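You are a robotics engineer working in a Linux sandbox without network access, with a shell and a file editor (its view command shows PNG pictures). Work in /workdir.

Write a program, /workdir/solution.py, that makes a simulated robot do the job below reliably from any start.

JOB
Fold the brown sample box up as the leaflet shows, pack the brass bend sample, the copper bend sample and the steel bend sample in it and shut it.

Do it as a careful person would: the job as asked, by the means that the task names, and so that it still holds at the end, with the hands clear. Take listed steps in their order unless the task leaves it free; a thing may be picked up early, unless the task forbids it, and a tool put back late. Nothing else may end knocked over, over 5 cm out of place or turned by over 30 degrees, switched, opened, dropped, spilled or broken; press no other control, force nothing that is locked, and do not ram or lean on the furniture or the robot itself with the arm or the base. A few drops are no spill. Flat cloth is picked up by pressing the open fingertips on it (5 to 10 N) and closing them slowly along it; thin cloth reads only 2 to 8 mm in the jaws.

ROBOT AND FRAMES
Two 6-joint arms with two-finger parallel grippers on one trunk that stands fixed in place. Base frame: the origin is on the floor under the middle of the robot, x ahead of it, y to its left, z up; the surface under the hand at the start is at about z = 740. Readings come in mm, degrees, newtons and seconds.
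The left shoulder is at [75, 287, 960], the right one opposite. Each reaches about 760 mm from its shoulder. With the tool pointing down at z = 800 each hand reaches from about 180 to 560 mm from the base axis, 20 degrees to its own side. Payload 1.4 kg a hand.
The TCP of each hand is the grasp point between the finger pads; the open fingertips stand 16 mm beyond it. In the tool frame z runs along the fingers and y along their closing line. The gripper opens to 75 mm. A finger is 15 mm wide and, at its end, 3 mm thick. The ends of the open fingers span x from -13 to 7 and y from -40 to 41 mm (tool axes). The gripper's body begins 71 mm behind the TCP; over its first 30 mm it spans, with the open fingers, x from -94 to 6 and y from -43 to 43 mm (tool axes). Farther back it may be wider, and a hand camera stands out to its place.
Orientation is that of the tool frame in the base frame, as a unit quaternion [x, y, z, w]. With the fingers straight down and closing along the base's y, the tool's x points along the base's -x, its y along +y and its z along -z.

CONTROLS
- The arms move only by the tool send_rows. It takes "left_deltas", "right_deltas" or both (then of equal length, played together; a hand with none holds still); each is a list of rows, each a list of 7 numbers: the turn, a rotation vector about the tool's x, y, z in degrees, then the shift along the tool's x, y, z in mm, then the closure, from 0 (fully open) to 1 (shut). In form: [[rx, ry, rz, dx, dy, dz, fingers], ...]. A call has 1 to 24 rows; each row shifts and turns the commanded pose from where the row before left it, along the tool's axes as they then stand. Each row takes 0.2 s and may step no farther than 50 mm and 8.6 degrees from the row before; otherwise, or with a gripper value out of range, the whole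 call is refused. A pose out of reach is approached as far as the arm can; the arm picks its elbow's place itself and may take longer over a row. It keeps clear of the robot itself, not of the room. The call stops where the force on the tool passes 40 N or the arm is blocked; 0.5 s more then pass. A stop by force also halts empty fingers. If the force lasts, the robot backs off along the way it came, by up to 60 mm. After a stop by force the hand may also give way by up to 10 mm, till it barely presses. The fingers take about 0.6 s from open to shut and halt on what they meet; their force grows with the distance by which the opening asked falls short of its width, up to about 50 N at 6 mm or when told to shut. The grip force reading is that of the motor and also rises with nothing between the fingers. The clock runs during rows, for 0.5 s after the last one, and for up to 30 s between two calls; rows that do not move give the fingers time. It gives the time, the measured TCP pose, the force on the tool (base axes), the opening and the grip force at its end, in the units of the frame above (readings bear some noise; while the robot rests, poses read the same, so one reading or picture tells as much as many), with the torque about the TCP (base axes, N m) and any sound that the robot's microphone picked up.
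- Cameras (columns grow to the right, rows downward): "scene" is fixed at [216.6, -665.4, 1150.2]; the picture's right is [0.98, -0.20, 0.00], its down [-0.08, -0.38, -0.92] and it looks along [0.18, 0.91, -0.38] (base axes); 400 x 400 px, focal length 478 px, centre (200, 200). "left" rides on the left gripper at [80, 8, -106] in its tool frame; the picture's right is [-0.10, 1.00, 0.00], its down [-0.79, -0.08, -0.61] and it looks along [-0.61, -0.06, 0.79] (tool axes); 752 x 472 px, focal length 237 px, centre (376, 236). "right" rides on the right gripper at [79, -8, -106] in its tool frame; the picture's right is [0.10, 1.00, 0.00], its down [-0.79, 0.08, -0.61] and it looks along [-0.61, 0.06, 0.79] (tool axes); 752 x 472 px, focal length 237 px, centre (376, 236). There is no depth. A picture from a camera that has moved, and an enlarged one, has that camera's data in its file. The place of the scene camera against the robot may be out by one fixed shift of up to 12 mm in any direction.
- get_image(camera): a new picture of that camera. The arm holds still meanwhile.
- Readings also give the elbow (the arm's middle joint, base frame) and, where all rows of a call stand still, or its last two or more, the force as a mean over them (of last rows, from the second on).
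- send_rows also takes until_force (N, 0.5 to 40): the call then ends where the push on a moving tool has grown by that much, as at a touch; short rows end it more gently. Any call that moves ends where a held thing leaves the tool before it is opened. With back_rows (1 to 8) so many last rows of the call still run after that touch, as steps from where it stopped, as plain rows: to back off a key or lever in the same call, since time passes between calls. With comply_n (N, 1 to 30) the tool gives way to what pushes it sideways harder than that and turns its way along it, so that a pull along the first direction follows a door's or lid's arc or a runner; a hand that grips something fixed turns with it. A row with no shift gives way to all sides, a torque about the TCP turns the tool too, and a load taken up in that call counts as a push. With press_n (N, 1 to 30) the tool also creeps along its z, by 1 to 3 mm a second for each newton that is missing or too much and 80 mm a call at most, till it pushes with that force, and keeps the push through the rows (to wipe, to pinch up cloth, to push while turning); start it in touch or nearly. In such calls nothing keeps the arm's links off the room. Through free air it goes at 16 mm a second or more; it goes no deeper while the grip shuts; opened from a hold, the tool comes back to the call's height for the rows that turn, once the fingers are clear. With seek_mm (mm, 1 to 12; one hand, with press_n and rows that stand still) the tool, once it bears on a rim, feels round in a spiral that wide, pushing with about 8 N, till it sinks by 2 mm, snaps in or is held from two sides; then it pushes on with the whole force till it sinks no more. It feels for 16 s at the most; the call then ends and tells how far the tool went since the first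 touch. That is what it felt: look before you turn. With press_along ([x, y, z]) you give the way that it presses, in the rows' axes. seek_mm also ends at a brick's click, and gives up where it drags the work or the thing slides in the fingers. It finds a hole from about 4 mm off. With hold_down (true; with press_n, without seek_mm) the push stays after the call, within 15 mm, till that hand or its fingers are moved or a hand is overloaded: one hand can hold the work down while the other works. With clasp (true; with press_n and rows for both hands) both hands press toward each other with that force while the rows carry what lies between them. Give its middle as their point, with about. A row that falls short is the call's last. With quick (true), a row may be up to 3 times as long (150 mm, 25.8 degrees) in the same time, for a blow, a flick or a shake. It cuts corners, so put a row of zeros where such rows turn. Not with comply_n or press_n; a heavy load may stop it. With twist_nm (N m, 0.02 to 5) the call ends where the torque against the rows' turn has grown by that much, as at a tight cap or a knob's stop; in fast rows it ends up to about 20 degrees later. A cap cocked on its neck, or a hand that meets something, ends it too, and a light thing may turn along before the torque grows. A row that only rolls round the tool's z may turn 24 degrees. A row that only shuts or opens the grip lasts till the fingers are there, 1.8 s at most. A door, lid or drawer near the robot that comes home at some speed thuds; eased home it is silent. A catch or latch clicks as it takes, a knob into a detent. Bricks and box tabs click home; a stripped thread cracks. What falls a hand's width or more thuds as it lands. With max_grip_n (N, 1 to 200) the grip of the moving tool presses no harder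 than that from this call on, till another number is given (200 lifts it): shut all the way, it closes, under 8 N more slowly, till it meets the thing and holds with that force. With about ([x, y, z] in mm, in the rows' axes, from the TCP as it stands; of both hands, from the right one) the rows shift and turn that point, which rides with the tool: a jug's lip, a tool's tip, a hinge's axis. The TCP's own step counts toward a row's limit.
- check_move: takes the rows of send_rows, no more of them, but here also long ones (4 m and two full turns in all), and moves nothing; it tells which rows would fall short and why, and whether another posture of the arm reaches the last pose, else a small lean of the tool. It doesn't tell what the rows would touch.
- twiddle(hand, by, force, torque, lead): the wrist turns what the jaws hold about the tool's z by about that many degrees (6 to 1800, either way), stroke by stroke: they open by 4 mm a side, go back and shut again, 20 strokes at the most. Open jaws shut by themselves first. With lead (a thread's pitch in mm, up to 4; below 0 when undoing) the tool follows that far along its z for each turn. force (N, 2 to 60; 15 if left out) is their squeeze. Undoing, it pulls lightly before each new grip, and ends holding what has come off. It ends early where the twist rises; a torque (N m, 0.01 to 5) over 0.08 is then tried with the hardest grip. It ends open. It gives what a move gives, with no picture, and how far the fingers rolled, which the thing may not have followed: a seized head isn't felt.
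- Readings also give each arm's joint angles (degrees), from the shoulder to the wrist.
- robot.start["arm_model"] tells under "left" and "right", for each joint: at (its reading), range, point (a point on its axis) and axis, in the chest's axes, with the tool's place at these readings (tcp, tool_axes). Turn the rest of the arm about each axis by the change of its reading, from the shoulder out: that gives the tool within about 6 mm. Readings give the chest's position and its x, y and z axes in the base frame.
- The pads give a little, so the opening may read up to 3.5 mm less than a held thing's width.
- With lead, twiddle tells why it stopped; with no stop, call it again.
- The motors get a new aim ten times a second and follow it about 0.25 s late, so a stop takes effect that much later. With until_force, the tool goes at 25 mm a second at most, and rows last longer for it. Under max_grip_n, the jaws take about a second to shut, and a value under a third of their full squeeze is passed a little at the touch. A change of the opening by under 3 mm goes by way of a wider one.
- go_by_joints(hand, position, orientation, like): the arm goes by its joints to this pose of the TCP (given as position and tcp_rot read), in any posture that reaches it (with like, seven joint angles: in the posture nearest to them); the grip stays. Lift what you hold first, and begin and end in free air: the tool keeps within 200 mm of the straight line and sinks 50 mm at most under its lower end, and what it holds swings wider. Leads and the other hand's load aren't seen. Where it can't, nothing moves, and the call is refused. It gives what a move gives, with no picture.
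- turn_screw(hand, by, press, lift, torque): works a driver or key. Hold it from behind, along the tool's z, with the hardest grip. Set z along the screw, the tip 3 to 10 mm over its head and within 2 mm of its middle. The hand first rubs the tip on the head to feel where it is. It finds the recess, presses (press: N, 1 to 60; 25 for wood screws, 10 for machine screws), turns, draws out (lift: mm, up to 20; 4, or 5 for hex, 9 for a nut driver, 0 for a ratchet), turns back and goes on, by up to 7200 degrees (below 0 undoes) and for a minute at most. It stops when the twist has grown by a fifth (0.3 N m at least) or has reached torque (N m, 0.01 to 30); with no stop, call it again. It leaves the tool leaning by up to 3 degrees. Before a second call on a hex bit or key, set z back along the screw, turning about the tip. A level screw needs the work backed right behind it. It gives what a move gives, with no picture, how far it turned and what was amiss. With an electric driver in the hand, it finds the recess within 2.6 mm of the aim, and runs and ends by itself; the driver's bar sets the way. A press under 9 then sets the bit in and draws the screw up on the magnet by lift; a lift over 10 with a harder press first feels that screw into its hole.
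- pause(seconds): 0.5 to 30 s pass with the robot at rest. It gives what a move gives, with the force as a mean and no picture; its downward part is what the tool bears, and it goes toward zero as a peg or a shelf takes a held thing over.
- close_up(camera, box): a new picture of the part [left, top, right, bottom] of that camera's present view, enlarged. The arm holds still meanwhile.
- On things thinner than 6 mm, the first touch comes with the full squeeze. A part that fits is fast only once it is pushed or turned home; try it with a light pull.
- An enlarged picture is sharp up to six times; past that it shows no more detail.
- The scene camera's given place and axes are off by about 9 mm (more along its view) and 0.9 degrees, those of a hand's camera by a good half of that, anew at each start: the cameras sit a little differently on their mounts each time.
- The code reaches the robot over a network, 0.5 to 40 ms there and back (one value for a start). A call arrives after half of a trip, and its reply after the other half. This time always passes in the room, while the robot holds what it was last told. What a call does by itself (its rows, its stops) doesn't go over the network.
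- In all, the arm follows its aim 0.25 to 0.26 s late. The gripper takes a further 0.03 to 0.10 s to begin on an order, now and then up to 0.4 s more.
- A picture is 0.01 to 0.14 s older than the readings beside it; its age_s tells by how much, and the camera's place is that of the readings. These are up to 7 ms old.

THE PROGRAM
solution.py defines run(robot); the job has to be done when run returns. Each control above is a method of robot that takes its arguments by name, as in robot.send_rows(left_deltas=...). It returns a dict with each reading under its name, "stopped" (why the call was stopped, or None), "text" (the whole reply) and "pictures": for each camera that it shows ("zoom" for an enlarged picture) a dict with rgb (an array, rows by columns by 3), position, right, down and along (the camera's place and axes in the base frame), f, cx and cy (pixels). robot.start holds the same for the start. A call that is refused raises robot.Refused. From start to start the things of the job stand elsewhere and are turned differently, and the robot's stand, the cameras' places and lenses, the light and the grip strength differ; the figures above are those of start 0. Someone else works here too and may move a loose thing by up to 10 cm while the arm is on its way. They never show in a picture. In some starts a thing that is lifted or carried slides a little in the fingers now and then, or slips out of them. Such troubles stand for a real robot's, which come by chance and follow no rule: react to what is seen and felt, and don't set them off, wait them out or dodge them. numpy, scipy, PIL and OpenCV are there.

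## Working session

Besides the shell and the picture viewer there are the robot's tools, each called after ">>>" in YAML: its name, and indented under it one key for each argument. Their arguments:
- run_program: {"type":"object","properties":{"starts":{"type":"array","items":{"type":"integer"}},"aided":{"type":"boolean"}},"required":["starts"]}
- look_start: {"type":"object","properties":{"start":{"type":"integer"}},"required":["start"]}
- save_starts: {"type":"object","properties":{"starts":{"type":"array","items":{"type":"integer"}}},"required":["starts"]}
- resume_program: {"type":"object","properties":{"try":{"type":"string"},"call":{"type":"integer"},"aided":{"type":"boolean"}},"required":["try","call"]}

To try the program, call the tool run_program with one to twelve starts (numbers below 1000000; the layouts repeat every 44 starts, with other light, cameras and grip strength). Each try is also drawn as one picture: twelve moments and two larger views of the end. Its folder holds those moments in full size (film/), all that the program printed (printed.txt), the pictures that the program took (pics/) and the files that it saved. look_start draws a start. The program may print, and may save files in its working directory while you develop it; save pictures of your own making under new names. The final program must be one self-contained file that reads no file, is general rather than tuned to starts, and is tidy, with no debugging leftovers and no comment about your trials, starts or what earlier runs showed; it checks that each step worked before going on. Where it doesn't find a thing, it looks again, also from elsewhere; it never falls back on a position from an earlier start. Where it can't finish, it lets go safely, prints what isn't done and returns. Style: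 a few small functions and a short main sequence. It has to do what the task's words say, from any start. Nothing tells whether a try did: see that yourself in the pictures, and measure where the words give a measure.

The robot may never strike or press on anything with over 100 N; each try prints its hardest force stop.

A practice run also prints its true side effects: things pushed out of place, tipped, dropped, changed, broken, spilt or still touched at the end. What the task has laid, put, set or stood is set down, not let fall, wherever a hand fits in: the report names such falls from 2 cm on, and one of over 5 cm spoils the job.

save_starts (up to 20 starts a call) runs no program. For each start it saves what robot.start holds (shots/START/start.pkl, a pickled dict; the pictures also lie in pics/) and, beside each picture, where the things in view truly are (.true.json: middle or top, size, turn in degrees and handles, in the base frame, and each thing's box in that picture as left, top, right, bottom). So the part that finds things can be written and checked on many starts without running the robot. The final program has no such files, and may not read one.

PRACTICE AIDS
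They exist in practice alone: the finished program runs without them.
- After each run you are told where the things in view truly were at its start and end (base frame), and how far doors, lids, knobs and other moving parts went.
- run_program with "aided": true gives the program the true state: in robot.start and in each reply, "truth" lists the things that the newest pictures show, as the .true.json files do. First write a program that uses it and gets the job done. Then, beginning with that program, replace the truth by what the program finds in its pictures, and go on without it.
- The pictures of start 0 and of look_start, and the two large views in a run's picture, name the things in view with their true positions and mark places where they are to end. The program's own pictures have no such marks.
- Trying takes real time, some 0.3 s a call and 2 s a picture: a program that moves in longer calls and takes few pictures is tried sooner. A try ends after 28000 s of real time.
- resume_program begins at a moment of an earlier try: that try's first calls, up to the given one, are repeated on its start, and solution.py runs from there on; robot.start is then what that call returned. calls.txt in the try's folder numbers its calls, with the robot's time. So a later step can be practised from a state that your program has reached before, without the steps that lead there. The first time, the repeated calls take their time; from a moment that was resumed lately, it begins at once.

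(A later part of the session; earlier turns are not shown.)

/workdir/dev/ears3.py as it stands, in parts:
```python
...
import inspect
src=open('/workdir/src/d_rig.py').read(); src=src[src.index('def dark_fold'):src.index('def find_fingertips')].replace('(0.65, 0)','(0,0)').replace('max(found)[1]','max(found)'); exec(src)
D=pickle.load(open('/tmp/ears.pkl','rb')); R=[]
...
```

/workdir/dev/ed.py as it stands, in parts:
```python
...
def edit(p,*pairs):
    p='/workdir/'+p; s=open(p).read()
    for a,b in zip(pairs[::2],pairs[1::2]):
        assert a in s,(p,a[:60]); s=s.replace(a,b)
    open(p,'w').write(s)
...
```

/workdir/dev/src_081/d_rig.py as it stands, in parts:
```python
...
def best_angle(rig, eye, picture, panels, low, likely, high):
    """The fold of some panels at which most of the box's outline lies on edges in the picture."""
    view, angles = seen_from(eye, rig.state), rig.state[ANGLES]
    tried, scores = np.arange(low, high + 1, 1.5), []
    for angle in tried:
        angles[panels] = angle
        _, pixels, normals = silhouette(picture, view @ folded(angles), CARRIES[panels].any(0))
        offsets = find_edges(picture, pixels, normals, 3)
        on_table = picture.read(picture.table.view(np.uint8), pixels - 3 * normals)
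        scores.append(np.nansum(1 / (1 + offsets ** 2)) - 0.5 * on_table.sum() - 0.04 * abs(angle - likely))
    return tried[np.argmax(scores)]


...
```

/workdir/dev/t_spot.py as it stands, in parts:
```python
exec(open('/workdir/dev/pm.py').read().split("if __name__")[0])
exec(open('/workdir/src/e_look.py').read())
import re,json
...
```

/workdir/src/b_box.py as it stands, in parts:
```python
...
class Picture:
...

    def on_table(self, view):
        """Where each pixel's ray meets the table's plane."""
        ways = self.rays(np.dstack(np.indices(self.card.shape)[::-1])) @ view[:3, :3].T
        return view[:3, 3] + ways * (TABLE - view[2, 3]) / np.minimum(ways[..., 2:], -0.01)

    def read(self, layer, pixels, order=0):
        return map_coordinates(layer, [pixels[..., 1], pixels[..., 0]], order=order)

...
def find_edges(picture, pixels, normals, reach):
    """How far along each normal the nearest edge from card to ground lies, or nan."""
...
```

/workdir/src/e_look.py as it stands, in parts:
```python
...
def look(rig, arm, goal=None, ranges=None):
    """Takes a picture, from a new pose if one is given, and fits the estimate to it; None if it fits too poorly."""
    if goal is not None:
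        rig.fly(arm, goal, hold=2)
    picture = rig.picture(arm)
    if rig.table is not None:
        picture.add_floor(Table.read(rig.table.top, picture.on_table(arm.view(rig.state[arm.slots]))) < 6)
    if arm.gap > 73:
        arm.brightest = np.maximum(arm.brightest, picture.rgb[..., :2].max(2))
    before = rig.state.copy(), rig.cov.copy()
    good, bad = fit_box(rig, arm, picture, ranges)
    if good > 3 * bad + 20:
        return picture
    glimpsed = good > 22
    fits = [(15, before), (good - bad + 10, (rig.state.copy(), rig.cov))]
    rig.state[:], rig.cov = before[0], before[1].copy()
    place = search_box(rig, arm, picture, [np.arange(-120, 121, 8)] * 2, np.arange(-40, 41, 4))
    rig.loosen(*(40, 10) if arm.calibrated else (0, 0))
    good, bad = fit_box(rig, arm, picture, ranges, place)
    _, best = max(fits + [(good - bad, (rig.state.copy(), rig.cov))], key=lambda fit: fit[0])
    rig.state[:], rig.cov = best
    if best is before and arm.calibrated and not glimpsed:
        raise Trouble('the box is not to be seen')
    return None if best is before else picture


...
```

```bash
cd /workdir && cat > /tmp/e2.py <<'E'
exec(open('dev/ed.py').read())
edit('src/d_rig.py',
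"""        offsets = find_edges(picture, pixels, normals, 3)
        on_table""",
"""        offsets = np.maximum(abs(find_edges(picture, pixels, normals, 3)) - 0.8, 0)
        on_table""")
edit('src/b_box.py', "def on_table(self, view):", "def table_spots(self, view):")
edit('src/e_look.py', "picture.on_table(", "picture.table_spots(")
E
python3 /tmp/e2.py; cat dev/final.py; cat dev/mock2.py | head -60; sh dev/mk2 y2; (timeout 100 python3 dev/mock2.py 0 2>&1 | tail -5 | cut -c1-200)
```

```text
import glob,re,py_compile,sys
text=''.join(open(f).read() for f in sorted(glob.glob('/workdir/src/[a-y]_*.py')))
text='\n'.join(l for l in text.split('\n') if not re.match(r'\s+(note2?|rep|peek|trace)\(',l))
assert not re.search(r'\b(note2?|rep|peek|trace)\(',text)
out=sys.argv[1] if len(sys.argv)>1 else '/workdir/solution.py'
open(out,'w').write(text); py_compile.compile(out,doraise=True); print(len(text.split('\n')),'lines')
import sys,pickle,json,numpy as np,os
os.chdir('/tmp')
G={}; exec(open('/workdir/solution.py').read(),G); globals().update({k:v for k,v in G.items() if not k.startswith('__')})
print=G['_print']; s=sys.argv[1]; st=pickle.load(open(f'/workdir/shots/{s}/start.pkl','rb'))
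SPH=np.load('/workdir/dev/spheres.npy'); WORST={}
def watch(m):
    import traceback
    fn='>'.join([f.name for f in traceback.extract_stack() if f.name not in('<module>','run','guarded','job','call','send','play','fly','go','slide','feel','_drag','_rake','_find_sample','send_rows','watch','land','press','lift')])
    a=at(m.T['left'],SPH[:,:3]); b=at(m.T['right'],SPH[:,:3]*(1,-1,1))
    vals={'arms':(np.linalg.norm(a[:,None]-b,axis=2)-SPH[:,3][:,None]-SPH[:,3]).min()}
    for h,sg in(('left',1),('right',-1)):
        c=at(m.T[h],(80,8*sg,-106)); t=at(m.T[h],[(0,y*(m.r[h+'_finger_gap']/2+3),16) for y in(1,-1)])
        vals['body '+h]=min(max(c[0]-197,c[2]-872),max(t[:,0].min()-175,t[:,2].min()-855))
        q=np.array(m.r[h+'_joint angles'])[JOINTS]; lim=np.degrees(m.ch[h].limits); g=np.minimum(q-lim[:,0],lim[:,1]-q); g[2]=min(g[2],167-q[2]); vals['J%d '%(g.argmin()+1)+h]=g.min()*3
    for k,v in vals.items():
        if v<20: WORST[fn+' '+k]=min(WORST.get(fn+' '+k,99),round(v/(3 if k[0]=='J' else 1)))
class M:
    Refused=Exception
    def __init__(s): s.start=st; s.r={k:(v if k!='text' else '') for k,v in st.items() if k in('stopped','clock','text') or k.startswith(('left_','right_'))}; s.ch={h:Chain(st['arm_model'][h],vec(0,0,960)) for h in('left','right')}; s.T={h:pose(Rotation.from_quat(st[h+'_tcp_rot']).as_matrix(),st[h+'_position']) for h in s.ch}
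    def check_move(s,**k): return dict(text='ok')
    def send_rows(s,**k):
        for n in range(max(len(v) for a,v in k.items() if 'deltas' in a)):
          watch(s)
          for h in s.ch:
            for row in k.get(h+'_deltas',[])[n:n+1]:
                s.T[h]=s.T[h]@pose(rotv(np.radians(row[:3])),row[3:6]); a=np.array(s.r[h+'_joint angles'],float)
                q,e=s.ch[h].inverse(s.T[h],np.radians(a[JOINTS])); a[JOINTS]=np.degrees(q); s.r[h+'_joint angles']=a
                s.r[h+'_position']=s.T[h][:3,3]; s.r[h+'_tcp_rot']=Rotation.from_matrix(s.T[h][:3,:3]).as_quat(); s.r[h+'_finger_gap']=75*(1-row[6]); s.r[h+'_gripper_force']=5
        s.r['clock']+=.5+.2*max(len(v) for n,v in k.items() if 'deltas' in n); return dict(s.r)
    def pause(s,seconds): return dict(s.r)
def look(rig,arm,goal=None,ranges=None):
    if goal is not None: rig.fly(arm,goal,hold=2)
    for n,(a,m,b) in (ranges or {}).items():
      if 'front ear' in n: pass
      elif isinstance(n,tuple): [rig.expect(k,90,1) for k in n]
      else: rig.expect(n,m if n=="back wall" or m>=64 else m if ' ear' in n or n=='front wall' or m<3 or m==89 else min(m*1.4+5,55 if n=="tuck" else 73 if 'side' in n else 92),1)
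    return 1
_grip=G['grip_front']
def grip_front(rig):
    try: _grip(rig)
    except Trouble as e:
        if 'not in' not in str(e): raise
G['grip_front']=grip_front
G['look']=look; G['dark_fold']=lambda rig,e,p,n: rig.angle(n)
_lock=G['lock_front']
G['lock_front']=lambda rig,arm:(_lock(rig,arm),G['rock'](rig,arm,10,2800),True)[-1]
TR={}
import glob
for f in glob.glob(f'/workdir/shots/{s}/pics/*.true.json'): TR.update({t['name']:t for t in json.load(open(f))['things']})
POS={n:np.r_[TR[n+' bend sample']['centre'][:2],TR[n+' bend sample']['yaw']] for n in SAMPLES}; SEEN={}
def sight(rig,arm,goal):
    arm.opening,arm.point=75,TIP; rig.go(arm,goal,hold=2); P=Picture(st['pictures'][arm.name]); return P,arm.view(rig.state[arm.slots],arm.chain.inverse(axes_pose(np.eye(3),0*TIP) if 0 else pose(Rotation.from_quat(st[arm.name+'_tcp_rot']).as_matrix(),st[arm.name+'_position']),np.radians(np.array(st[arm.name+'_joint angles'])[JOINTS]))[0])
G['sight']=sight
G['spot_sample']=lambda n,S,al: POS[n] if al.mean()>.3 else np.r_[GRID[al].mean(0),0]
G['sample_pose']=lambda n,P,V,g: np.r_[g[:2],POS[n][2]] if np.allclose(g[:2],POS[n][:2],atol=15) else np.r_[g[:2],60]
_take=G['take']
def take(rig,n,g): _take(rig,n,g); m.r['right_finger_gap']=rig.right.gap=30; return True
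_put=G['put']
def put(rig,g,h): _put(rig,g,h); return True
G['take'],G['put']=take,put
time 844.3000000000003
attempt>roll_front>roll_over>tip_front body right 19
attempt>roll_front>roll_over><lambda>>lock_front body right 19
```

```bash
cd /workdir && python3 dev/final.py && grep -n "table_spots\|on_table\|add_floor" solution.py && python3 -m pyflakes solution.py 2>/dev/null | head; cp solution.py dev/final_082.py; head -30 solution.py
```

```text
1886 lines
217:    def add_floor(self, past_table):
234:    def table_spots(self, view):
640:        on_table = picture.read(picture.table.view(np.uint8), pixels - 3 * normals)
641:        scores.append(np.nansum(1 / (1 + offsets ** 2)) - 0.5 * on_table.sum() - 0.04 * abs(angle - likely))
753:        picture.add_floor(Table.read(rig.table.top, picture.table_spots(arm.view(rig.state[arm.slots]))) < 6)
"""Fold the sample box as its leaflet shows, pack the three bend samples and shut it.

Box frame: origin under the middle of the base, u across the box, v toward the lid, z up.
Lengths are in mm, forces in N, and angles in degrees except for the arms' joints.
"""
import contextlib
import itertools
import math
import re

import cv2
import numpy as np
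from scipy.ndimage import map_coordinates
from scipy.spatial.transform import Rotation

TABLE = 740.0
DOWN = np.diag([-1.0, 1.0, -1.0])
TIP = np.array([0.0, 0.0, 16.0])


class Trouble(Exception):
    """A step did not go as it should."""


class OutOfReach(Trouble):
    """A hand cannot get to a pose."""


# ---------------------------------------------------------------- geometry
```

>>> run_program:
  starts: [106,97,34,35,36,37,38,39,40,41,42,43]

```text
start 106: the program ran to its end; ended at 1221 s after 1496 calls; force stops 0; side effects: none; picture: runs/082_start106/film.png
truly, at the start (base frame, mm): brown sample box middle [521.0, 148.0, 741.0], turned 11.0 degrees; brass bend sample middle [419.0, -74.0, 749.0], turned 178.0 degrees; brown sample box inside top [521.0, 150.0, 743.0], turned 11.0 degrees; copper bend sample middle [507.0, -75.0, 751.0], turned 147.0 degrees; steel bend sample middle [727.0, -99.0, 749.0], turned 60.0 degrees; brown sample box left back ear middle [398.0, 235.0, 741.0], turned to 0.0 degrees (shut 90.0, open 0.0); brown sample box left side middle [419.0, 128.0, 741.0], turned to 0.0 degrees (shut 90.0, open 0.0); brown sample box left lid wing middle [387.0, 344.0, 741.0], turned to 0.0 degrees (shut 90.0, open 0.0); brown sample box back wall middle [500.0, 256.0, 741.0], turned to 0.0 degrees (shut 90.0, open 0.0); brown sample box lid middle [480.0, 359.0, 741.0], turned to 0.0 degrees (shut 90.0, open 0.0); brown sample box left front ear middle [440.0, 20.0, 741.0], turned to -0.0 degrees (shut 90.0, open 0.0); brown sample box front wall middle [543.0, 41.0, 742.0], turned to 0.0 degrees (shut 90.0, open 0.0); brown sample box right back ear middle [603.0, 276.0, 741.0], turned to 0.0 degrees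 (shut 90.0, open 0.0); brown sample box right side middle [624.0, 169.0, 742.0], turned to -0.0 degrees (shut 90.0, open 0.0); brown sample box wall top middle [548.0, 12.0, 742.0], turned to -0.0 degrees (shut 90.0, open 0.0); brown sample box lid flap middle [460.0, 457.0, 741.0], turned to 0.0 degrees (shut 90.0, open 0.0)
truly, at the end (base frame, mm): brown sample box inside top [414.0, 42.0, 743.0], turned 0.0 degrees; brown sample box left back ear middle [363.0, 120.0, 767.0], turned to 89.6 degrees (shut 90.0, open 0.0); brown sample box back wall middle [414.0, 124.0, 767.0], turned to 89.7 degrees (shut 90.0, open 0.0); brown sample box wall top middle [415.0, -41.0, 793.0], turned to 75.5 degrees (shut 90.0, open 0.0); brown sample box left front ear middle [365.0, -41.0, 767.0], turned to 89.6 degrees (shut 90.0, open 0.0); brown sample box front wall middle [415.0, -44.0, 767.0], turned to 89.6 degrees (shut 90.0, open 0.0); brown sample box inner wall middle [415.0, -37.0, 769.0], turned to 103.4 degrees (shut 90.0, open 0.0); brown sample box left lid wing middle [340.0, 42.0, 771.0], turned to 91.5 degrees (shut 90.0, open 0.0); brown sample box lid middle [414.0, 45.0, 790.0], turned to 91.8 degrees (shut 90.0, open 0.0); brown sample box left side middle [335.0, 39.0, 767.0], turned to 89.4 degrees (shut 90.0, open 0.0); brown sample box right side middle [494.0, 40.0, 767.0], turned to 89.4 degrees (shut 90.0, open 0.0)
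truly, parts that move: brown sample box left back ear turns from 90 (shut) to 0 (open) degrees: 0 at the start, -4.5 to 172 on the way, 89.6 at the end; brown sample box left side turns from 90 (shut) to 0 (open) degrees: 0 at the start, 0 to 137.2 on the way, 89.4 at the end; brown sample box left lid wing turns from 90 (shut) to 0 (open) degrees: 0 at the start, 0 to 172 on the way, 91.5 at the end; brown sample box back wall turns from 90 (shut) to 0 (open) degrees: 0 at the start, -0.3 to 90.5 on the way, 89.7 at the end; brown sample box lid turns from 90 (shut) to 0 (open) degrees: 0 at the start, -0.7 to 91.8 on the way, 91.8 at the end; brown sample box left front ear turns from 90 (shut) to 0 (open) degrees: -0 at the start, -4.5 to 156.7 on the way, 89.6 at the end; brown sample box front wall turns from 90 (shut) to 0 (open) degrees: 0 at the start, -0.1 to 91.2 on the way, 89.6 at the end; brown sample box right back ear turns from 90 (shut) to 0 (open) degrees: 0 at the start, -4.4 to 172 on the way, 89.6 at the end

start 97: the program ran to its end; ended at 1189 s after 1429 calls; force stops 0; side effects: none; picture: runs/082_start97/film.png
truly, at the start (base frame, mm): brown sample box middle [310.0, 189.0, 742.0], turned -2.0 degrees; brass bend sample middle [350.0, -126.0, 749.0], turned 131.0 degrees; brown sample box inside top [310.0, 191.0, 743.0], turned -2.0 degrees; copper bend sample middle [329.0, -218.0, 749.0], turned -175.0 degrees; steel bend sample middle [446.0, -138.0, 749.0], turned -102.0 degrees; brown sample box front wall middle [306.0, 80.0, 742.0], turned to 0.0 degrees (shut 90.0, open 0.0); brown sample box wall top middle [305.0, 51.0, 742.0], turned to 0.0 degrees (shut 90.0, open 0.0); brown sample box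 left side middle [205.0, 193.0, 742.0], turned to -0.0 degrees (shut 90.0, open 0.0); brown sample box left front ear middle [201.0, 83.0, 742.0], turned to 0.0 degrees (shut 90.0, open 0.0); brown sample box inner wall middle [304.0, 22.0, 742.0], turned to 0.0 degrees (shut 90.0, open 0.0); brown sample box right side middle [415.0, 185.0, 742.0], turned to -0.0 degrees (shut 90.0, open 0.0); brown sample box right front ear middle [410.0, 75.0, 742.0], turned to 0.0 degrees (shut 90.0, open 0.0); brown sample box back wall middle [314.0, 299.0, 742.0], turned to -0.1 degrees (shut 90.0, open 0.0); brown sample box left back ear middle [210.0, 302.0, 742.0], turned to -0.0 degrees (shut 90.0, open 0.0); brown sample box right back ear middle [418.0, 295.0, 742.0], turned to -0.0 degrees (shut 90.0, open 0.0); brown sample box lid middle [318.0, 403.0, 741.0], turned to 0.1 degrees (shut 90.0, open 0.0)
truly, at the end (base frame, mm): brown sample box middle [396.0, 46.0, 741.0], turned 0.0 degrees; brown sample box inside top [396.0, 48.0, 743.0], turned 0.0 degrees; brown sample box left back ear middle [346.0, 127.0, 767.0], turned to 89.6 degrees (shut 90.0, open 0.0); brown sample box back wall middle [396.0, 130.0, 767.0], turned to 89.5 degrees (shut 90.0, open 0.0); brown sample box wall top middle [396.0, -35.0, 793.0], turned to 79.9 degrees (shut 90.0, open 0.0); brown sample box left front ear middle [346.0, -35.0, 767.0], turned to 89.6 degrees (shut 90.0, open 0.0); brown sample box front wall middle [396.0, -38.0, 767.0], turned to 89.5 degrees (shut 90.0, open 0.0); brown sample box inner wall middle [396.0, -31.0, 769.0], turned to 99.2 degrees (shut 90.0, open 0.0); brown sample box lid middle [396.0, 51.0, 790.0], turned to 92.2 degrees (shut 90.0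, open 0.0); brown sample box left lid wing middle [324.0, 49.0, 770.0], turned to 97.2 degrees (shut 90.0, open 0.0); brown sample box left side middle [317.0, 46.0, 767.0], turned to 89.4 degrees (shut 90.0, open 0.0); blue model gripper middle [460.0, 670.0, 753.0], turned 90.0 degrees; brown sample box right side middle [476.0, 46.0, 767.0], turned to 89.4 degrees (shut 90.0, open 0.0)
truly, parts that move: brown sample box front wall turns from 90 (shut) to 0 (open) degrees: 0 at the start, -0.1 to 91.2 on the way, 89.5 at the end; brown sample box wall top turns from 90 (shut) to 0 (open) degrees: 0 at the start, 0 to 98.4 on the way, 79.9 at the end; brown sample box left side turns from 90 (shut) to 0 (open) degrees: -0 at the start, -0 to 138.4 on the way, 89.4 at the end; brown sample box left front ear turns from 90 (shut) to 0 (open) degrees: 0 at the start, -6.8 to 160.5 on the way, 89.6 at the end; brown sample box inner wall turns from 90 (shut) to 0 (open) degrees: 0 at the start, 0 to 110.5 on the way, 99.2 at the end; brown sample box right side turns from 90 (shut) to 0 (open) degrees: -0 at the start, -0 to 138.2 on the way, 89.4 at the end; brown sample box right front ear turns from 90 (shut) to 0 (open) degrees: 0 at the start, -6.8 to 164 on the way, 89.6 at the end; brown sample box back wall turns from 90 (shut) to 0 (open) degrees: -0.1 at the start, -0.4 to 90.5 on the way, 89.5 at the end
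crease_lid: a pose is out of reach

start 34: the program ran to its end; ended at 1180 s after 1397 calls; force stops 0; side effects: none; picture: runs/082_start34/film.png
truly, at the start (base frame, mm): brown sample box middle [328.0, 8.0, 741.0], turned -33.0 degrees; brass bend sample middle [309.0, -194.0, 751.0], turned 1.0 degrees; brown sample box inside top [329.0, 10.0, 743.0], turned -33.0 degrees; copper bend sample middle [520.0, -225.0, 749.0], turned 12.0 degrees; steel bend sample middle [563.0, -135.0, 749.0], turned 114.0 degrees; brown sample box left side middle [241.0, 66.0, 742.0], turned to -0.0 degrees (shut 90.0, open 0.0); brown sample box right front ear middle [354.0, -141.0, 741.0], turned to -0.0 degrees (shut 90.0, open 0.0); brown sample box left front ear middle [180.0, -26.0, 742.0], turned to -0.0 degrees (shut 90.0, open 0.0); brown sample box left back ear middle [301.0, 157.0, 741.0], turned to 0.0 degrees (shut 90.0, open 0.0); brown sample box front wall middle [267.0, -83.0, 741.0], turned to -0.0 degrees (shut 90.0, open 0.0); brown sample box back wall middle [388.0, 100.0, 741.0], turned to 0.0 degrees (shut 90.0, open 0.0); brown sample box inner wall middle [236.0, -131.0, 741.0], turned to 0.0 degrees (shut 90.0, open 0.0); brown sample box wall top middle [251.0, -107.0, 741.0], turned to 0.0 degrees (shut 90.0, open 0.0); brown sample box right side middle [415.0, -49.0, 741.0], turned to 0.0 degrees (shut 90.0, open 0.0); brown sample box right back ear middle [475.0, 42.0, 741.0], turned to 0.0 degrees (shut 90.0, open 0.0); brown sample box left lid wing middle [369.0, 242.0, 741.0], turned to 0.0 degrees (shut 90.0, open 0.0)
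truly, at the end (base frame, mm): brown sample box inside top [391.0, 43.0, 743.0], turned 3.0 degrees; brown sample box left back ear middle [336.0, 119.0, 767.0], turned to 89.6 degrees (shut 90.0, open 0.0); brown sample box back wall middle [387.0, 126.0, 767.0], turned to 89.5 degrees (shut 90.0, open 0.0); brown sample box wall top middle [396.0, -40.0, 793.0], turned to 75.4 degrees (shut 90.0, open 0.0); blue model gripper middle [375.0, 658.0, 753.0], turned 90.0 degrees; brown sample box front wall middle [396.0, -43.0, 767.0], turned to 89.7 degrees (shut 90.0, open 0.0); brown sample box inner wall middle [396.0, -36.0, 769.0], turned to 103.6 degrees (shut 90.0, open 0.0); brown sample box lid middle [391.0, 47.0, 790.0], turned to 92.1 degrees (shut 90.0, open 0.0); blue model gripper middle [460.0, 670.0, 753.0], turned 90.0 degrees; brown sample box left lid wing middle [318.0, 40.0, 771.0], turned to 92.8 degrees (shut 90.0, open 0.0); brown sample box left side middle [312.0, 37.0, 767.0], turned to 89.4 degrees (shut 90.0, open 0.0); brown sample box right side middle [470.0, 46.0, 767.0], turned to 89.4 degrees (shut 90.0, open 0.0)
truly, parts that move: brown sample box left side turns from 90 (shut) to 0 (open) degrees: -0 at the start, -0 to 139.5 on the way, 89.4 at the end; brown sample box right front ear turns from 90 (shut) to 0 (open) degrees: -0 at the start, -4.5 to 161.9 on the way, 89.6 at the end; brown sample box left front ear turns from 90 (shut) to 0 (open) degrees: -0 at the start, -9 to 164 on the way, 89.6 at the end; brown sample box left back ear turns from 90 (shut) to 0 (open) degrees: 0 at the start, -9 to 172 on the way, 89.6 at the end; brown sample box front wall turns from 90 (shut) to 0 (open) degrees: -0 at the start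, -0.1 to 91.4 on the way, 89.7 at the end; brown sample box back wall turns from 90 (shut) to 0 (open) degrees: 0 at the start, -1.1 to 90.5 on the way, 89.5 at the end; brown sample box inner wall turns from 90 (shut) to 0 (open) degrees: 0 at the start, 0 to 109.3 on the way, 103.6 at the end; brown sample box wall top turns from 90 (shut) to 0 (open) degrees: 0 at the start, 0 to 79.4 on the way, 75.4 at the end

start 35: the program ran to its end; ended at 1488 s after 1825 calls; force stops 0; side effects: none; picture: runs/082_start35/film.png
truly, at the start (base frame, mm): brown sample box middle [297.0, 189.0, 742.0], turned -1.0 degrees; brass bend sample middle [239.0, -93.0, 749.0], turned -160.0 degrees; brown sample box inside top [297.0, 191.0, 743.0], turned -1.0 degrees; copper bend sample middle [404.0, -135.0, 749.0], turned -108.0 degrees; steel bend sample middle [414.0, -45.0, 749.0], turned 55.0 degrees; brown sample box back wall middle [300.0, 299.0, 742.0], turned to -0.1 degrees (shut 90.0, open 0.0); brown sample box right side middle [402.0, 187.0, 742.0], turned to -0.0 degrees (shut 90.0, open 0.0); brown sample box right back ear middle [404.0, 296.0, 742.0], turned to -0.0 degrees (shut 90.0, open 0.0); brown sample box inner wall middle [294.0, 22.0, 742.0], turned to 0.0 degrees (shut 90.0, open 0.0); brown sample box left side middle [193.0, 191.0, 742.0], turned to -0.0 degrees (shut 90.0, open 0.0); brown sample box wall top middle [294.0, 51.0, 742.0], turned to 0.0 degrees (shut 90.0, open 0.0); brown sample box front wall middle [295.0, 79.0, 742.0], turned to 0.0 degrees (shut 90.0, open 0.0); brown sample box left back ear middle [195.0, 301.0, 742.0], turned to -0.0 degrees (shut 90.0, open 0.0); brown sample box right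 front ear middle [400.0, 77.0, 742.0], turned to 0.0 degrees (shut 90.0, open 0.0); brown sample box lid middle [302.0, 403.0, 741.0], turned to 0.1 degrees (shut 90.0, open 0.0); brown sample box right lid wing middle [396.0, 405.0, 741.0], turned to 0.0 degrees (shut 90.0, open 0.0)
truly, at the end (base frame, mm): brown sample box inside top [404.0, 44.0, 743.0], turned 1.0 degrees; brown sample box back wall middle [403.0, 127.0, 767.0], turned to 89.8 degrees (shut 90.0, open 0.0); brown sample box wall top middle [406.0, -38.0, 793.0], turned to 75.8 degrees (shut 90.0, open 0.0); brown sample box left front ear middle [356.0, -39.0, 767.0], turned to 89.6 degrees (shut 90.0, open 0.0); brown sample box front wall middle [406.0, -42.0, 767.0], turned to 89.6 degrees (shut 90.0, open 0.0); blue model gripper middle [240.0, 670.0, 753.0], turned 90.0 degrees; brown sample box inner wall middle [406.0, -35.0, 769.0], turned to 103.1 degrees (shut 90.0, open 0.0); blue model gripper middle [410.0, 670.0, 753.0], turned 90.0 degrees; brown sample box lid flap middle [406.0, -31.0, 767.0], turned to 88.4 degrees (shut 90.0, open 0.0); brown sample box lid middle [404.0, 48.0, 790.0], turned to 91.8 degrees (shut 90.0, open 0.0); brown sample box left lid wing middle [331.0, 43.0, 770.0], turned to 91.8 degrees (shut 90.0, open 0.0); brown sample box left side middle [325.0, 41.0, 767.0], turned to 89.4 degrees (shut 90.0, open 0.0); brown sample box right side middle [484.0, 44.0, 767.0], turned to 89.4 degrees (shut 90.0, open 0.0); leaflet middle [618.0, 81.0, 873.0], turned -92.0 degrees
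truly, parts that move: brown sample box back wall turns from 90 (shut) to 0 (open) degrees: -0.1 at the start, -1.1 to 90.5 on the way, 89.8 at the end; brown sample box right side turns from 90 (shut) to 0 (open) degrees: -0 at the start, -0 to 136.1 on the way, 89.4 at the end; brown sample box right back ear turns from 90 (shut) to 0 (open) degrees: -0 at the start, -2.8 to 172 on the way, 89.6 at the end; brown sample box inner wall turns from 90 (shut) to 0 (open) degrees: 0 at the start, 0 to 109.5 on the way, 103.1 at the end; brown sample box left side turns from 90 (shut) to 0 (open) degrees: -0 at the start, -0 to 138.6 on the way, 89.4 at the end; brown sample box wall top turns from 90 (shut) to 0 (open) degrees: 0 at the start, 0 to 79.9 on the way, 75.8 at the end; brown sample box front wall turns from 90 (shut) to 0 (open) degrees: 0 at the start, -0.5 to 91.2 on the way, 89.6 at the end; brown sample box left back ear turns from 90 (shut) to 0 (open) degrees: -0 at the start, -7.2 to 172 on the way, 89.6 at the end
roll_front: the front wall does not hold the sides
crease_lid: stopped in row 6 (left hand): the arm was blocked (hand on something outside); the commanded pose is now the measured one

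start 36: the program ran to its end; ended at 1205 s after 1485 calls; force stops 1, the hardest at 40 N; side effects: none; picture: runs/082_start36/film.png
truly, at the start (base frame, mm): brown sample box middle [320.0, 71.0, 742.0], turned 14.0 degrees; brass bend sample middle [434.0, -135.0, 749.0], turned 16.0 degrees; brown sample box inside top [320.0, 72.0, 743.0], turned 14.0 degrees; copper bend sample middle [552.0, -16.0, 749.0], turned 50.0 degrees; steel bend sample middle [281.0, -104.0, 752.0], turned -79.0 degrees; brown sample box back wall middle [294.0, 177.0, 741.0], turned to 0.0 degrees (shut 90.0, open 0.0); brown sample box right back ear middle [396.0, 202.0, 742.0], turned to 0.0 degrees (shut 90.0, open 0.0); brown sample box left back ear middle [193.0, 152.0, 741.0], turned to 0.0 degrees (shut 90.0, open 0.0); brown sample box right side middle [422.0, 96.0, 742.0], turned to -0.0 degrees (shut 90.0, open 0.0); brown sample box left side middle [218.0, 46.0, 742.0], turned to 0.0 degrees (shut 90.0, open 0.0); brown sample box lid middle [269.0, 279.0, 741.0], turned to 0.0 degrees (shut 90.0, open 0.0); brown sample box inner wall middle [360.0, -92.0, 741.0], turned to 0.0 degrees (shut 90.0, open 0.0); brown sample box wall top middle [353.0, -64.0, 741.0], turned to 0.0 degrees (shut 90.0, open 0.0); brown sample box left front ear middle [245.0, -61.0, 741.0], turned to -0.0 degrees (shut 90.0, open 0.0); brown sample box front wall middle [346.0, -36.0, 742.0], turned to -0.0 degrees (shut 90.0, open 0.0); brown sample box right lid wing middle [360.0, 304.0, 741.0], turned to 0.0 degrees (shut 90.0, open 0.0)
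truly, at the end (base frame, mm): brown sample box inside top [390.0, 35.0, 743.0], turned 0.0 degrees; brown sample box left back ear middle [339.0, 114.0, 767.0], turned to 89.6 degrees (shut 90.0, open 0.0); brown sample box back wall middle [390.0, 118.0, 767.0], turned to 89.5 degrees (shut 90.0, open 0.0); brown sample box wall top middle [390.0, -48.0, 793.0], turned to 79.7 degrees (shut 90.0, open 0.0); brown sample box front wall middle [390.0, -51.0, 767.0], turned to 89.5 degrees (shut 90.0, open 0.0); brown sample box inner wall middle [390.0, -44.0, 769.0], turned to 99.4 degrees (shut 90.0, open 0.0); brown sample box lid middle [390.0, 39.0, 789.0], turned to 92.9 degrees (shut 90.0, open 0.0); brown sample box left lid wing middle [315.0, 36.0, 769.0], turned to 88.0 degrees (shut 90.0, open 0.0); brown sample box left side middle [311.0, 33.0, 767.0], turned to 89.5 degrees (shut 90.0, open 0.0); brown sample box right side middle [469.0, 34.0, 767.0], turned to 89.5 degrees (shut 90.0, open 0.0)
truly, parts that move: brown sample box back wall turns from 90 (shut) to 0 (open) degrees: 0 at the start, -0.2 to 90.5 on the way, 89.5 at the end; brown sample box right back ear turns from 90 (shut) to 0 (open) degrees: 0 at the start, -5.3 to 172 on the way, 89.6 at the end; brown sample box left back ear turns from 90 (shut) to 0 (open) degrees: 0 at the start, -6.5 to 172 on the way, 89.6 at the end; brown sample box right side turns from 90 (shut) to 0 (open) degrees: -0 at the start, -0 to 137.6 on the way, 89.5 at the end; brown sample box left side turns from 90 (shut) to 0 (open) degrees: 0 at the start, 0 to 138.3 on the way, 89.5 at the end; brown sample box lid turns from 90 (shut) to 0 (open) degrees: 0 at the start, -0.4 to 92.9 on the way,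 92.9 at the end; brown sample box inner wall turns from 90 (shut) to 0 (open) degrees: 0 at the start, 0 to 111 on the way, 99.4 at the end; brown sample box wall top turns from 90 (shut) to 0 (open) degrees: 0 at the start, 0 to 95.4 on the way, 79.7 at the end
crease_lid: stopped in row 2 (left hand): the force on the tool passed its limit at 40 N (the readings are from after the stop); the commanded pose is now the measured one

start 37: the program ran to its end; ended at 1252 s after 1484 calls; force stops 1, the hardest at 40 N; side effects: none; picture: runs/082_start37/film.png
truly, at the start (base frame, mm): brown sample box middle [359.0, 121.0, 741.0], turned -29.0 degrees; brass bend sample middle [572.0, -42.0, 749.0], turned -43.0 degrees; brown sample box inside top [360.0, 122.0, 743.0], turned -29.0 degrees; copper bend sample middle [407.0, -268.0, 749.0], turned -131.0 degrees; steel bend sample middle [529.0, -235.0, 749.0], turned 144.0 degrees; brown sample box left front ear middle [215.0, 74.0, 741.0], turned to -0.0 degrees (shut 90.0, open 0.0); brown sample box front wall middle [307.0, 24.0, 741.0], turned to -0.0 degrees (shut 90.0, open 0.0); brown sample box wall top middle [293.0, -1.0, 741.0], turned to -0.0 degrees (shut 90.0, open 0.0); brown sample box left side middle [267.0, 171.0, 741.0], turned to -0.0 degrees (shut 90.0, open 0.0); brown sample box inner wall middle [279.0, -26.0, 741.0], turned to -0.0 degrees (shut 90.0, open 0.0); brown sample box right front ear middle [398.0, -26.0, 741.0], turned to -0.0 degrees (shut 90.0, open 0.0); brown sample box right side middle [451.0, 71.0, 741.0], turned to -0.0 degrees (shut 90.0, open 0.0); brown sample box left back ear middle [319.0, 267.0, 741.0], turned to 0.0 degrees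 (shut 90.0, open 0.0); brown sample box back wall middle [411.0, 217.0, 741.0], turned to -0.0 degrees (shut 90.0, open 0.0); brown sample box right back ear middle [503.0, 167.0, 741.0], turned to 0.0 degrees (shut 90.0, open 0.0); brown sample box left lid wing middle [380.0, 357.0, 741.0], turned to 0.0 degrees (shut 90.0, open 0.0)
truly, at the end (base frame, mm): brown sample box inside top [403.0, 44.0, 743.0], turned 0.0 degrees; brown sample box left back ear middle [353.0, 123.0, 767.0], turned to 89.7 degrees (shut 90.0, open 0.0); brown sample box back wall middle [403.0, 128.0, 767.0], turned to 87.7 degrees (shut 90.0, open 0.0); brown sample box wall top middle [403.0, -39.0, 793.0], turned to 81.0 degrees (shut 90.0, open 0.0); blue model gripper middle [375.0, 658.0, 753.0], turned 90.0 degrees; blue model gripper middle [290.0, 670.0, 753.0], turned 90.0 degrees; brown sample box front wall middle [403.0, -42.0, 767.0], turned to 89.5 degrees (shut 90.0, open 0.0); brown sample box inner wall middle [403.0, -35.0, 768.0], turned to 98.1 degrees (shut 90.0, open 0.0); blue model gripper middle [460.0, 670.0, 753.0], turned 90.0 degrees; brown sample box left lid wing middle [329.0, 47.0, 770.0], turned to 92.9 degrees (shut 90.0, open 0.0); brown sample box lid middle [403.0, 49.0, 790.0], turned to 94.2 degrees (shut 90.0, open 0.0); brown sample box left side middle [324.0, 43.0, 767.0], turned to 89.6 degrees (shut 90.0, open 0.0); brown sample box right side middle [482.0, 42.0, 767.0], turned to 89.6 degrees (shut 90.0, open 0.0)
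truly, parts that move: brown sample box left front ear turns from 90 (shut) to 0 (open) degrees: -0 at the start, -7.6 to 164.4 on the way, 89.6 at the end; brown sample box front wall turns from 90 (shut) to 0 (open) degrees: -0 at the start, -0.1 to 91.4 on the way, 89.5 at the end; brown sample box wall top turns from 90 (shut) to 0 (open) degrees: -0 at the start, -0 to 98.5 on the way, 81 at the end; brown sample box left side turns from 90 (shut) to 0 (open) degrees: -0 at the start, -0 to 138.8 on the way, 89.6 at the end; brown sample box inner wall turns from 90 (shut) to 0 (open) degrees: -0 at the start, -1.3 to 110.2 on the way, 98.1 at the end; brown sample box right front ear turns from 90 (shut) to 0 (open) degrees: -0 at the start, -5.4 to 162.6 on the way, 89.6 at the end; brown sample box right side turns from 90 (shut) to 0 (open) degrees: -0 at the start, -0 to 137.6 on the way, 89.6 at the end; brown sample box left back ear turns from 90 (shut) to 0 (open) degrees: 0 at the start, -7.6 to 172 on the way, 89.7 at the end
raise_sides: stopped in row 3 (left hand): the force on the tool passed its limit at 40 N (the readings are from after the stop); the commanded pose is now the measured one

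start 38: the program ran to its end; ended at 1327 s after 1621 calls; force stops 1, the hardest at 40 N; side effects: none; picture: runs/082_start38/film.png
truly, at the start (base frame, mm): brown sample box middle [517.0, 160.0, 742.0], turned 15.0 degrees; brass bend sample middle [562.0, -78.0, 749.0], turned -107.0 degrees; brown sample box inside top [516.0, 161.0, 743.0], turned 15.0 degrees; copper bend sample middle [437.0, -85.0, 749.0], turned 171.0 degrees; steel bend sample middle [653.0, -86.0, 749.0], turned 19.0 degrees; brown sample box left side middle [415.0, 133.0, 742.0], turned to -0.0 degrees (shut 90.0, open 0.0); brown sample box left back ear middle [388.0, 239.0, 742.0], turned to -0.0 degrees (shut 90.0, open 0.0); brown sample box left front ear middle [443.0, 27.0, 742.0], turned to 0.0 degrees (shut 90.0, open 0.0); brown sample box back wall middle [489.0, 266.0, 742.0], turned to -0.1 degrees (shut 90.0, open 0.0); brown sample box left lid wing middle [370.0, 346.0, 741.0], turned to 0.0 degrees (shut 90.0, open 0.0); brown sample box front wall middle [544.0, 53.0, 742.0], turned to 0.0 degrees (shut 90.0, open 0.0); brown sample box wall top middle [552.0, 25.0, 742.0], turned to 0.0 degrees (shut 90.0, open 0.0); brown sample box inner wall middle [559.0, -2.0, 742.0], turned to 0.0 degrees (shut 90.0, open 0.0); brown sample box lid middle [462.0, 367.0, 741.0], turned to 0.1 degrees (shut 90.0, open 0.0); brown sample box right side middle [618.0, 186.0, 742.0], turned to -0.0 degrees (shut 90.0, open 0.0); brown sample box right back ear middle [590.0, 292.0, 742.0], turned to -0.0 degrees (shut 90.0, open 0.0)
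truly, at the end (base frame, mm): brown sample box inside top [393.0, 40.0, 743.0], turned 0.0 degrees; brown sample box back wall middle [394.0, 123.0, 767.0], turned to 89.8 degrees (shut 90.0, open 0.0); brown sample box wall top middle [392.0, -42.0, 793.0], turned to 81.0 degrees (shut 90.0, open 0.0); brown sample box front wall middle [392.0, -46.0, 767.0], turned to 89.5 degrees (shut 90.0, open 0.0); brown sample box inner wall middle [392.0, -39.0, 768.0], turned to 98.1 degrees (shut 90.0, open 0.0); brown sample box left lid wing middle [319.0, 42.0, 769.0], turned to 91.0 degrees (shut 90.0, open 0.0); brown sample box lid middle [393.0, 44.0, 789.0], turned to 92.6 degrees (shut 90.0, open 0.0); brown sample box left side middle [314.0, 39.0, 767.0], turned to 89.5 degrees (shut 90.0, open 0.0); blue model gripper middle [390.0, 720.0, 753.0], turned 90.0 degrees; brown sample box right side middle [472.0, 38.0, 767.0], turned to 89.5 degrees (shut 90.0, open 0.0); blue model gripper middle [475.0, 708.0, 753.0], turned 90.0 degrees
truly, parts that move: brown sample box left side turns from 90 (shut) to 0 (open) degrees: -0 at the start, -0 to 138.4 on the way, 89.5 at the end; brown sample box left back ear turns from 90 (shut) to 0 (open) degrees: -0 at the start, -6.8 to 172 on the way, 89.6 at the end; brown sample box left front ear turns from 90 (shut) to 0 (open) degrees: 0 at the start, -6.8 to 159.5 on the way, 89.6 at the end; brown sample box back wall turns from 90 (shut) to 0 (open) degrees: -0.1 at the start, -1.1 to 90.5 on the way, 89.8 at the end; brown sample box left lid wing turns from 90 (shut) to 0 (open) degrees: 0 at the start, 0 to 172 on the way, 91 at the end; brown sample box front wall turns from 90 (shut) to 0 (open) degrees: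 0 at the start, -0.2 to 90.6 on the way, 89.5 at the end; brown sample box wall top turns from 90 (shut) to 0 (open) degrees: 0 at the start, 0 to 97.7 on the way, 81 at the end; brown sample box inner wall turns from 90 (shut) to 0 (open) degrees: 0 at the start, 0 to 112.4 on the way, 98.1 at the end
crease_lid: stopped in row 4 (left hand): the force on the tool passed its limit at 40 N (the readings are from after the stop); the commanded pose is now the measured one

start 39: the program ran to its end; ended at 1009 s after 1096 calls; force stops 1, the hardest at 47 N; side effects: none; picture: runs/082_start39/film.png
truly, at the start (base frame, mm): brown sample box middle [340.0, 137.0, 742.0], turned 14.0 degrees; brass bend sample middle [355.0, -164.0, 749.0], turned 127.0 degrees; brown sample box inside top [340.0, 139.0, 743.0], turned 14.0 degrees; copper bend sample middle [557.0, -212.0, 749.0], turned 95.0 degrees; steel bend sample middle [370.0, -249.0, 749.0], turned -52.0 degrees; brown sample box left side middle [239.0, 112.0, 742.0], turned to -0.0 degrees (shut 90.0, open 0.0); brown sample box front wall middle [367.0, 31.0, 742.0], turned to 0.0 degrees (shut 90.0, open 0.0); brown sample box left front ear middle [266.0, 5.0, 742.0], turned to 0.0 degrees (shut 90.0, open 0.0); brown sample box wall top middle [374.0, 3.0, 742.0], turned to 0.0 degrees (shut 90.0, open 0.0); brown sample box back wall middle [314.0, 244.0, 742.0], turned to -0.1 degrees (shut 90.0, open 0.0); brown sample box right side middle [442.0, 162.0, 742.0], turned to -0.0 degrees (shut 90.0, open 0.0); brown sample box inner wall middle [381.0, -25.0, 742.0], turned to 0.0 degrees (shut 90.0, open 0.0); brown sample box left back ear middle [212.0, 218.0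, 742.0], turned to -0.0 degrees (shut 90.0, open 0.0); brown sample box right front ear middle [468.0, 56.0, 742.0], turned to 0.0 degrees (shut 90.0, open 0.0); brown sample box right back ear middle [415.0, 268.0, 742.0], turned to -0.0 degrees (shut 90.0, open 0.0); brown sample box lid middle [288.0, 345.0, 741.0], turned to 0.1 degrees (shut 90.0, open 0.0)
truly, at the end (base frame, mm): brown sample box middle [355.0, 155.0, 742.0], turned 32.0 degrees; brass bend sample middle [355.0, -164.0, 749.0], turned 127.0 degrees; brown sample box inside top [354.0, 156.0, 743.0], turned 32.0 degrees; copper bend sample middle [557.0, -212.0, 749.0], turned 95.0 degrees; steel bend sample middle [370.0, -249.0, 749.0], turned -52.0 degrees; brown sample box right lid wing middle [319.0, 389.0, 742.0], turned to 0.3 degrees (shut 90.0, open 0.0); brown sample box lid middle [241.0, 336.0, 741.0], turned to 0.0 degrees (shut 90.0, open 0.0); brown sample box right back ear middle [369.0, 293.0, 766.0], turned to 0.9 degrees (shut 90.0, open 0.0); brown sample box lid flap middle [188.0, 420.0, 742.0], turned to 0.2 degrees (shut 90.0, open 0.0); brown sample box back wall middle [297.0, 247.0, 742.0], turned to -0.0 degrees (shut 90.0, open 0.0); brown sample box left lid wing middle [159.0, 288.0, 742.0], turned to 0.3 degrees (shut 90.0, open 0.0); brown sample box left back ear middle [224.0, 201.0, 766.0], turned to -0.7 degrees (shut 90.0, open 0.0); brown sample box right side middle [428.0, 201.0, 766.0], turned to 73.6 degrees (shut 90.0, open 0.0); brown sample box left side middle [282.0, 109.0, 766.0], turned to 73.6 degrees (shut 90.0, open 0.0); brown sample box right front ear middle [449.0, 114.0, 774.0], turned to 83.0 degrees (shut 90.0, open 0.0); blue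 model gripper middle [290.0, 670.0, 753.0], turned 90.0 degrees
truly, parts that move: brown sample box left side turns from 90 (shut) to 0 (open) degrees: -0 at the start, -0 to 138.7 on the way, 73.6 at the end; brown sample box front wall turns from 90 (shut) to 0 (open) degrees: 0 at the start, -0.2 to 91.2 on the way, 48.1 at the end; brown sample box left front ear turns from 90 (shut) to 0 (open) degrees: 0 at the start, -7.4 to 164.2 on the way, 83 at the end; brown sample box wall top turns from 90 (shut) to 0 (open) degrees: 0 at the start, 0 to 77.7 on the way, 40.9 at the end; brown sample box back wall turns from 90 (shut) to 0 (open) degrees: -0.1 at the start, -0.1 to 2.4 on the way, -0 at the end; brown sample box right side turns from 90 (shut) to 0 (open) degrees: -0 at the start, -0 to 136.8 on the way, 73.6 at the end; brown sample box inner wall turns from 90 (shut) to 0 (open) degrees: 0 at the start, 0 to 115.4 on the way, 65.3 at the end; brown sample box left back ear turns from 90 (shut) to 0 (open) degrees: -0 at the start, -7.4 to 0.1 on the way, -0.7 at the end
roll_front: a pose is out of reach
roll_front: the front wall does not hold the sides
roll_front: a pose is out of reach
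roll_front: stopped in row 5 (left hand): the force on the tool passed its limit at 47 N (the readings are from after the stop); the commanded pose is now the measured one
roll_front: the front wall does not hold the sides
roll_front: a pose is out of reach
roll_front: left hand would fall short: row 1, 2, 3, 4 (row 1: the arm would meet the robot's body; short by 4.0 mm and 0.0 degrees; no clear posture reaches the last pose from here; it does with the tool turned 
Not done: roll front, fold back ears, pack samples, crease lid, shut box

start 40: the program ran to its end; ended at 1262 s after 1486 calls; force stops 0; side effects: none; picture: runs/082_start40/film.png
truly, at the start (base frame, mm): brown sample box middle [326.0, 185.0, 741.0], turned -16.0 degrees; brass bend sample middle [289.0, -45.0, 749.0], turned -60.0 degrees; brown sample box inside top [326.0, 187.0, 743.0], turned -16.0 degrees; copper bend sample middle [375.0, -58.0, 749.0], turned -168.0 degrees; steel bend sample middle [483.0, -5.0, 749.0], turned -80.0 degrees; brown sample box back wall middle [356.0, 291.0, 741.0], turned to -0.0 degrees (shut 90.0, open 0.0); brown sample box left back ear middle [255.0, 319.0, 741.0], turned to 0.0 degrees (shut 90.0, open 0.0); brown sample box right back ear middle [456.0, 261.0, 741.0], turned to 0.0 degrees (shut 90.0, open 0.0); brown sample box left side middle [225.0, 214.0, 741.0], turned to -0.0 degrees (shut 90.0, open 0.0); brown sample box right side middle [426.0, 156.0, 741.0], turned to -0.0 degrees (shut 90.0, open 0.0); brown sample box lid middle [385.0, 391.0, 741.0], turned to 0.0 degrees (shut 90.0, open 0.0); brown sample box front wall middle [295.0, 80.0, 741.0], turned to -0.0 degrees (shut 90.0, open 0.0); brown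 sample box left lid wing middle [295.0, 420.0, 741.0], turned to 0.0 degrees (shut 90.0, open 0.0); brown sample box right lid wing middle [476.0, 368.0, 741.0], turned to 0.0 degrees (shut 90.0, open 0.0); brown sample box left front ear middle [195.0, 109.0, 741.0], turned to -0.0 degrees (shut 90.0, open 0.0); brown sample box wall top middle [287.0, 52.0, 741.0], turned to -0.0 degrees (shut 90.0, open 0.0)
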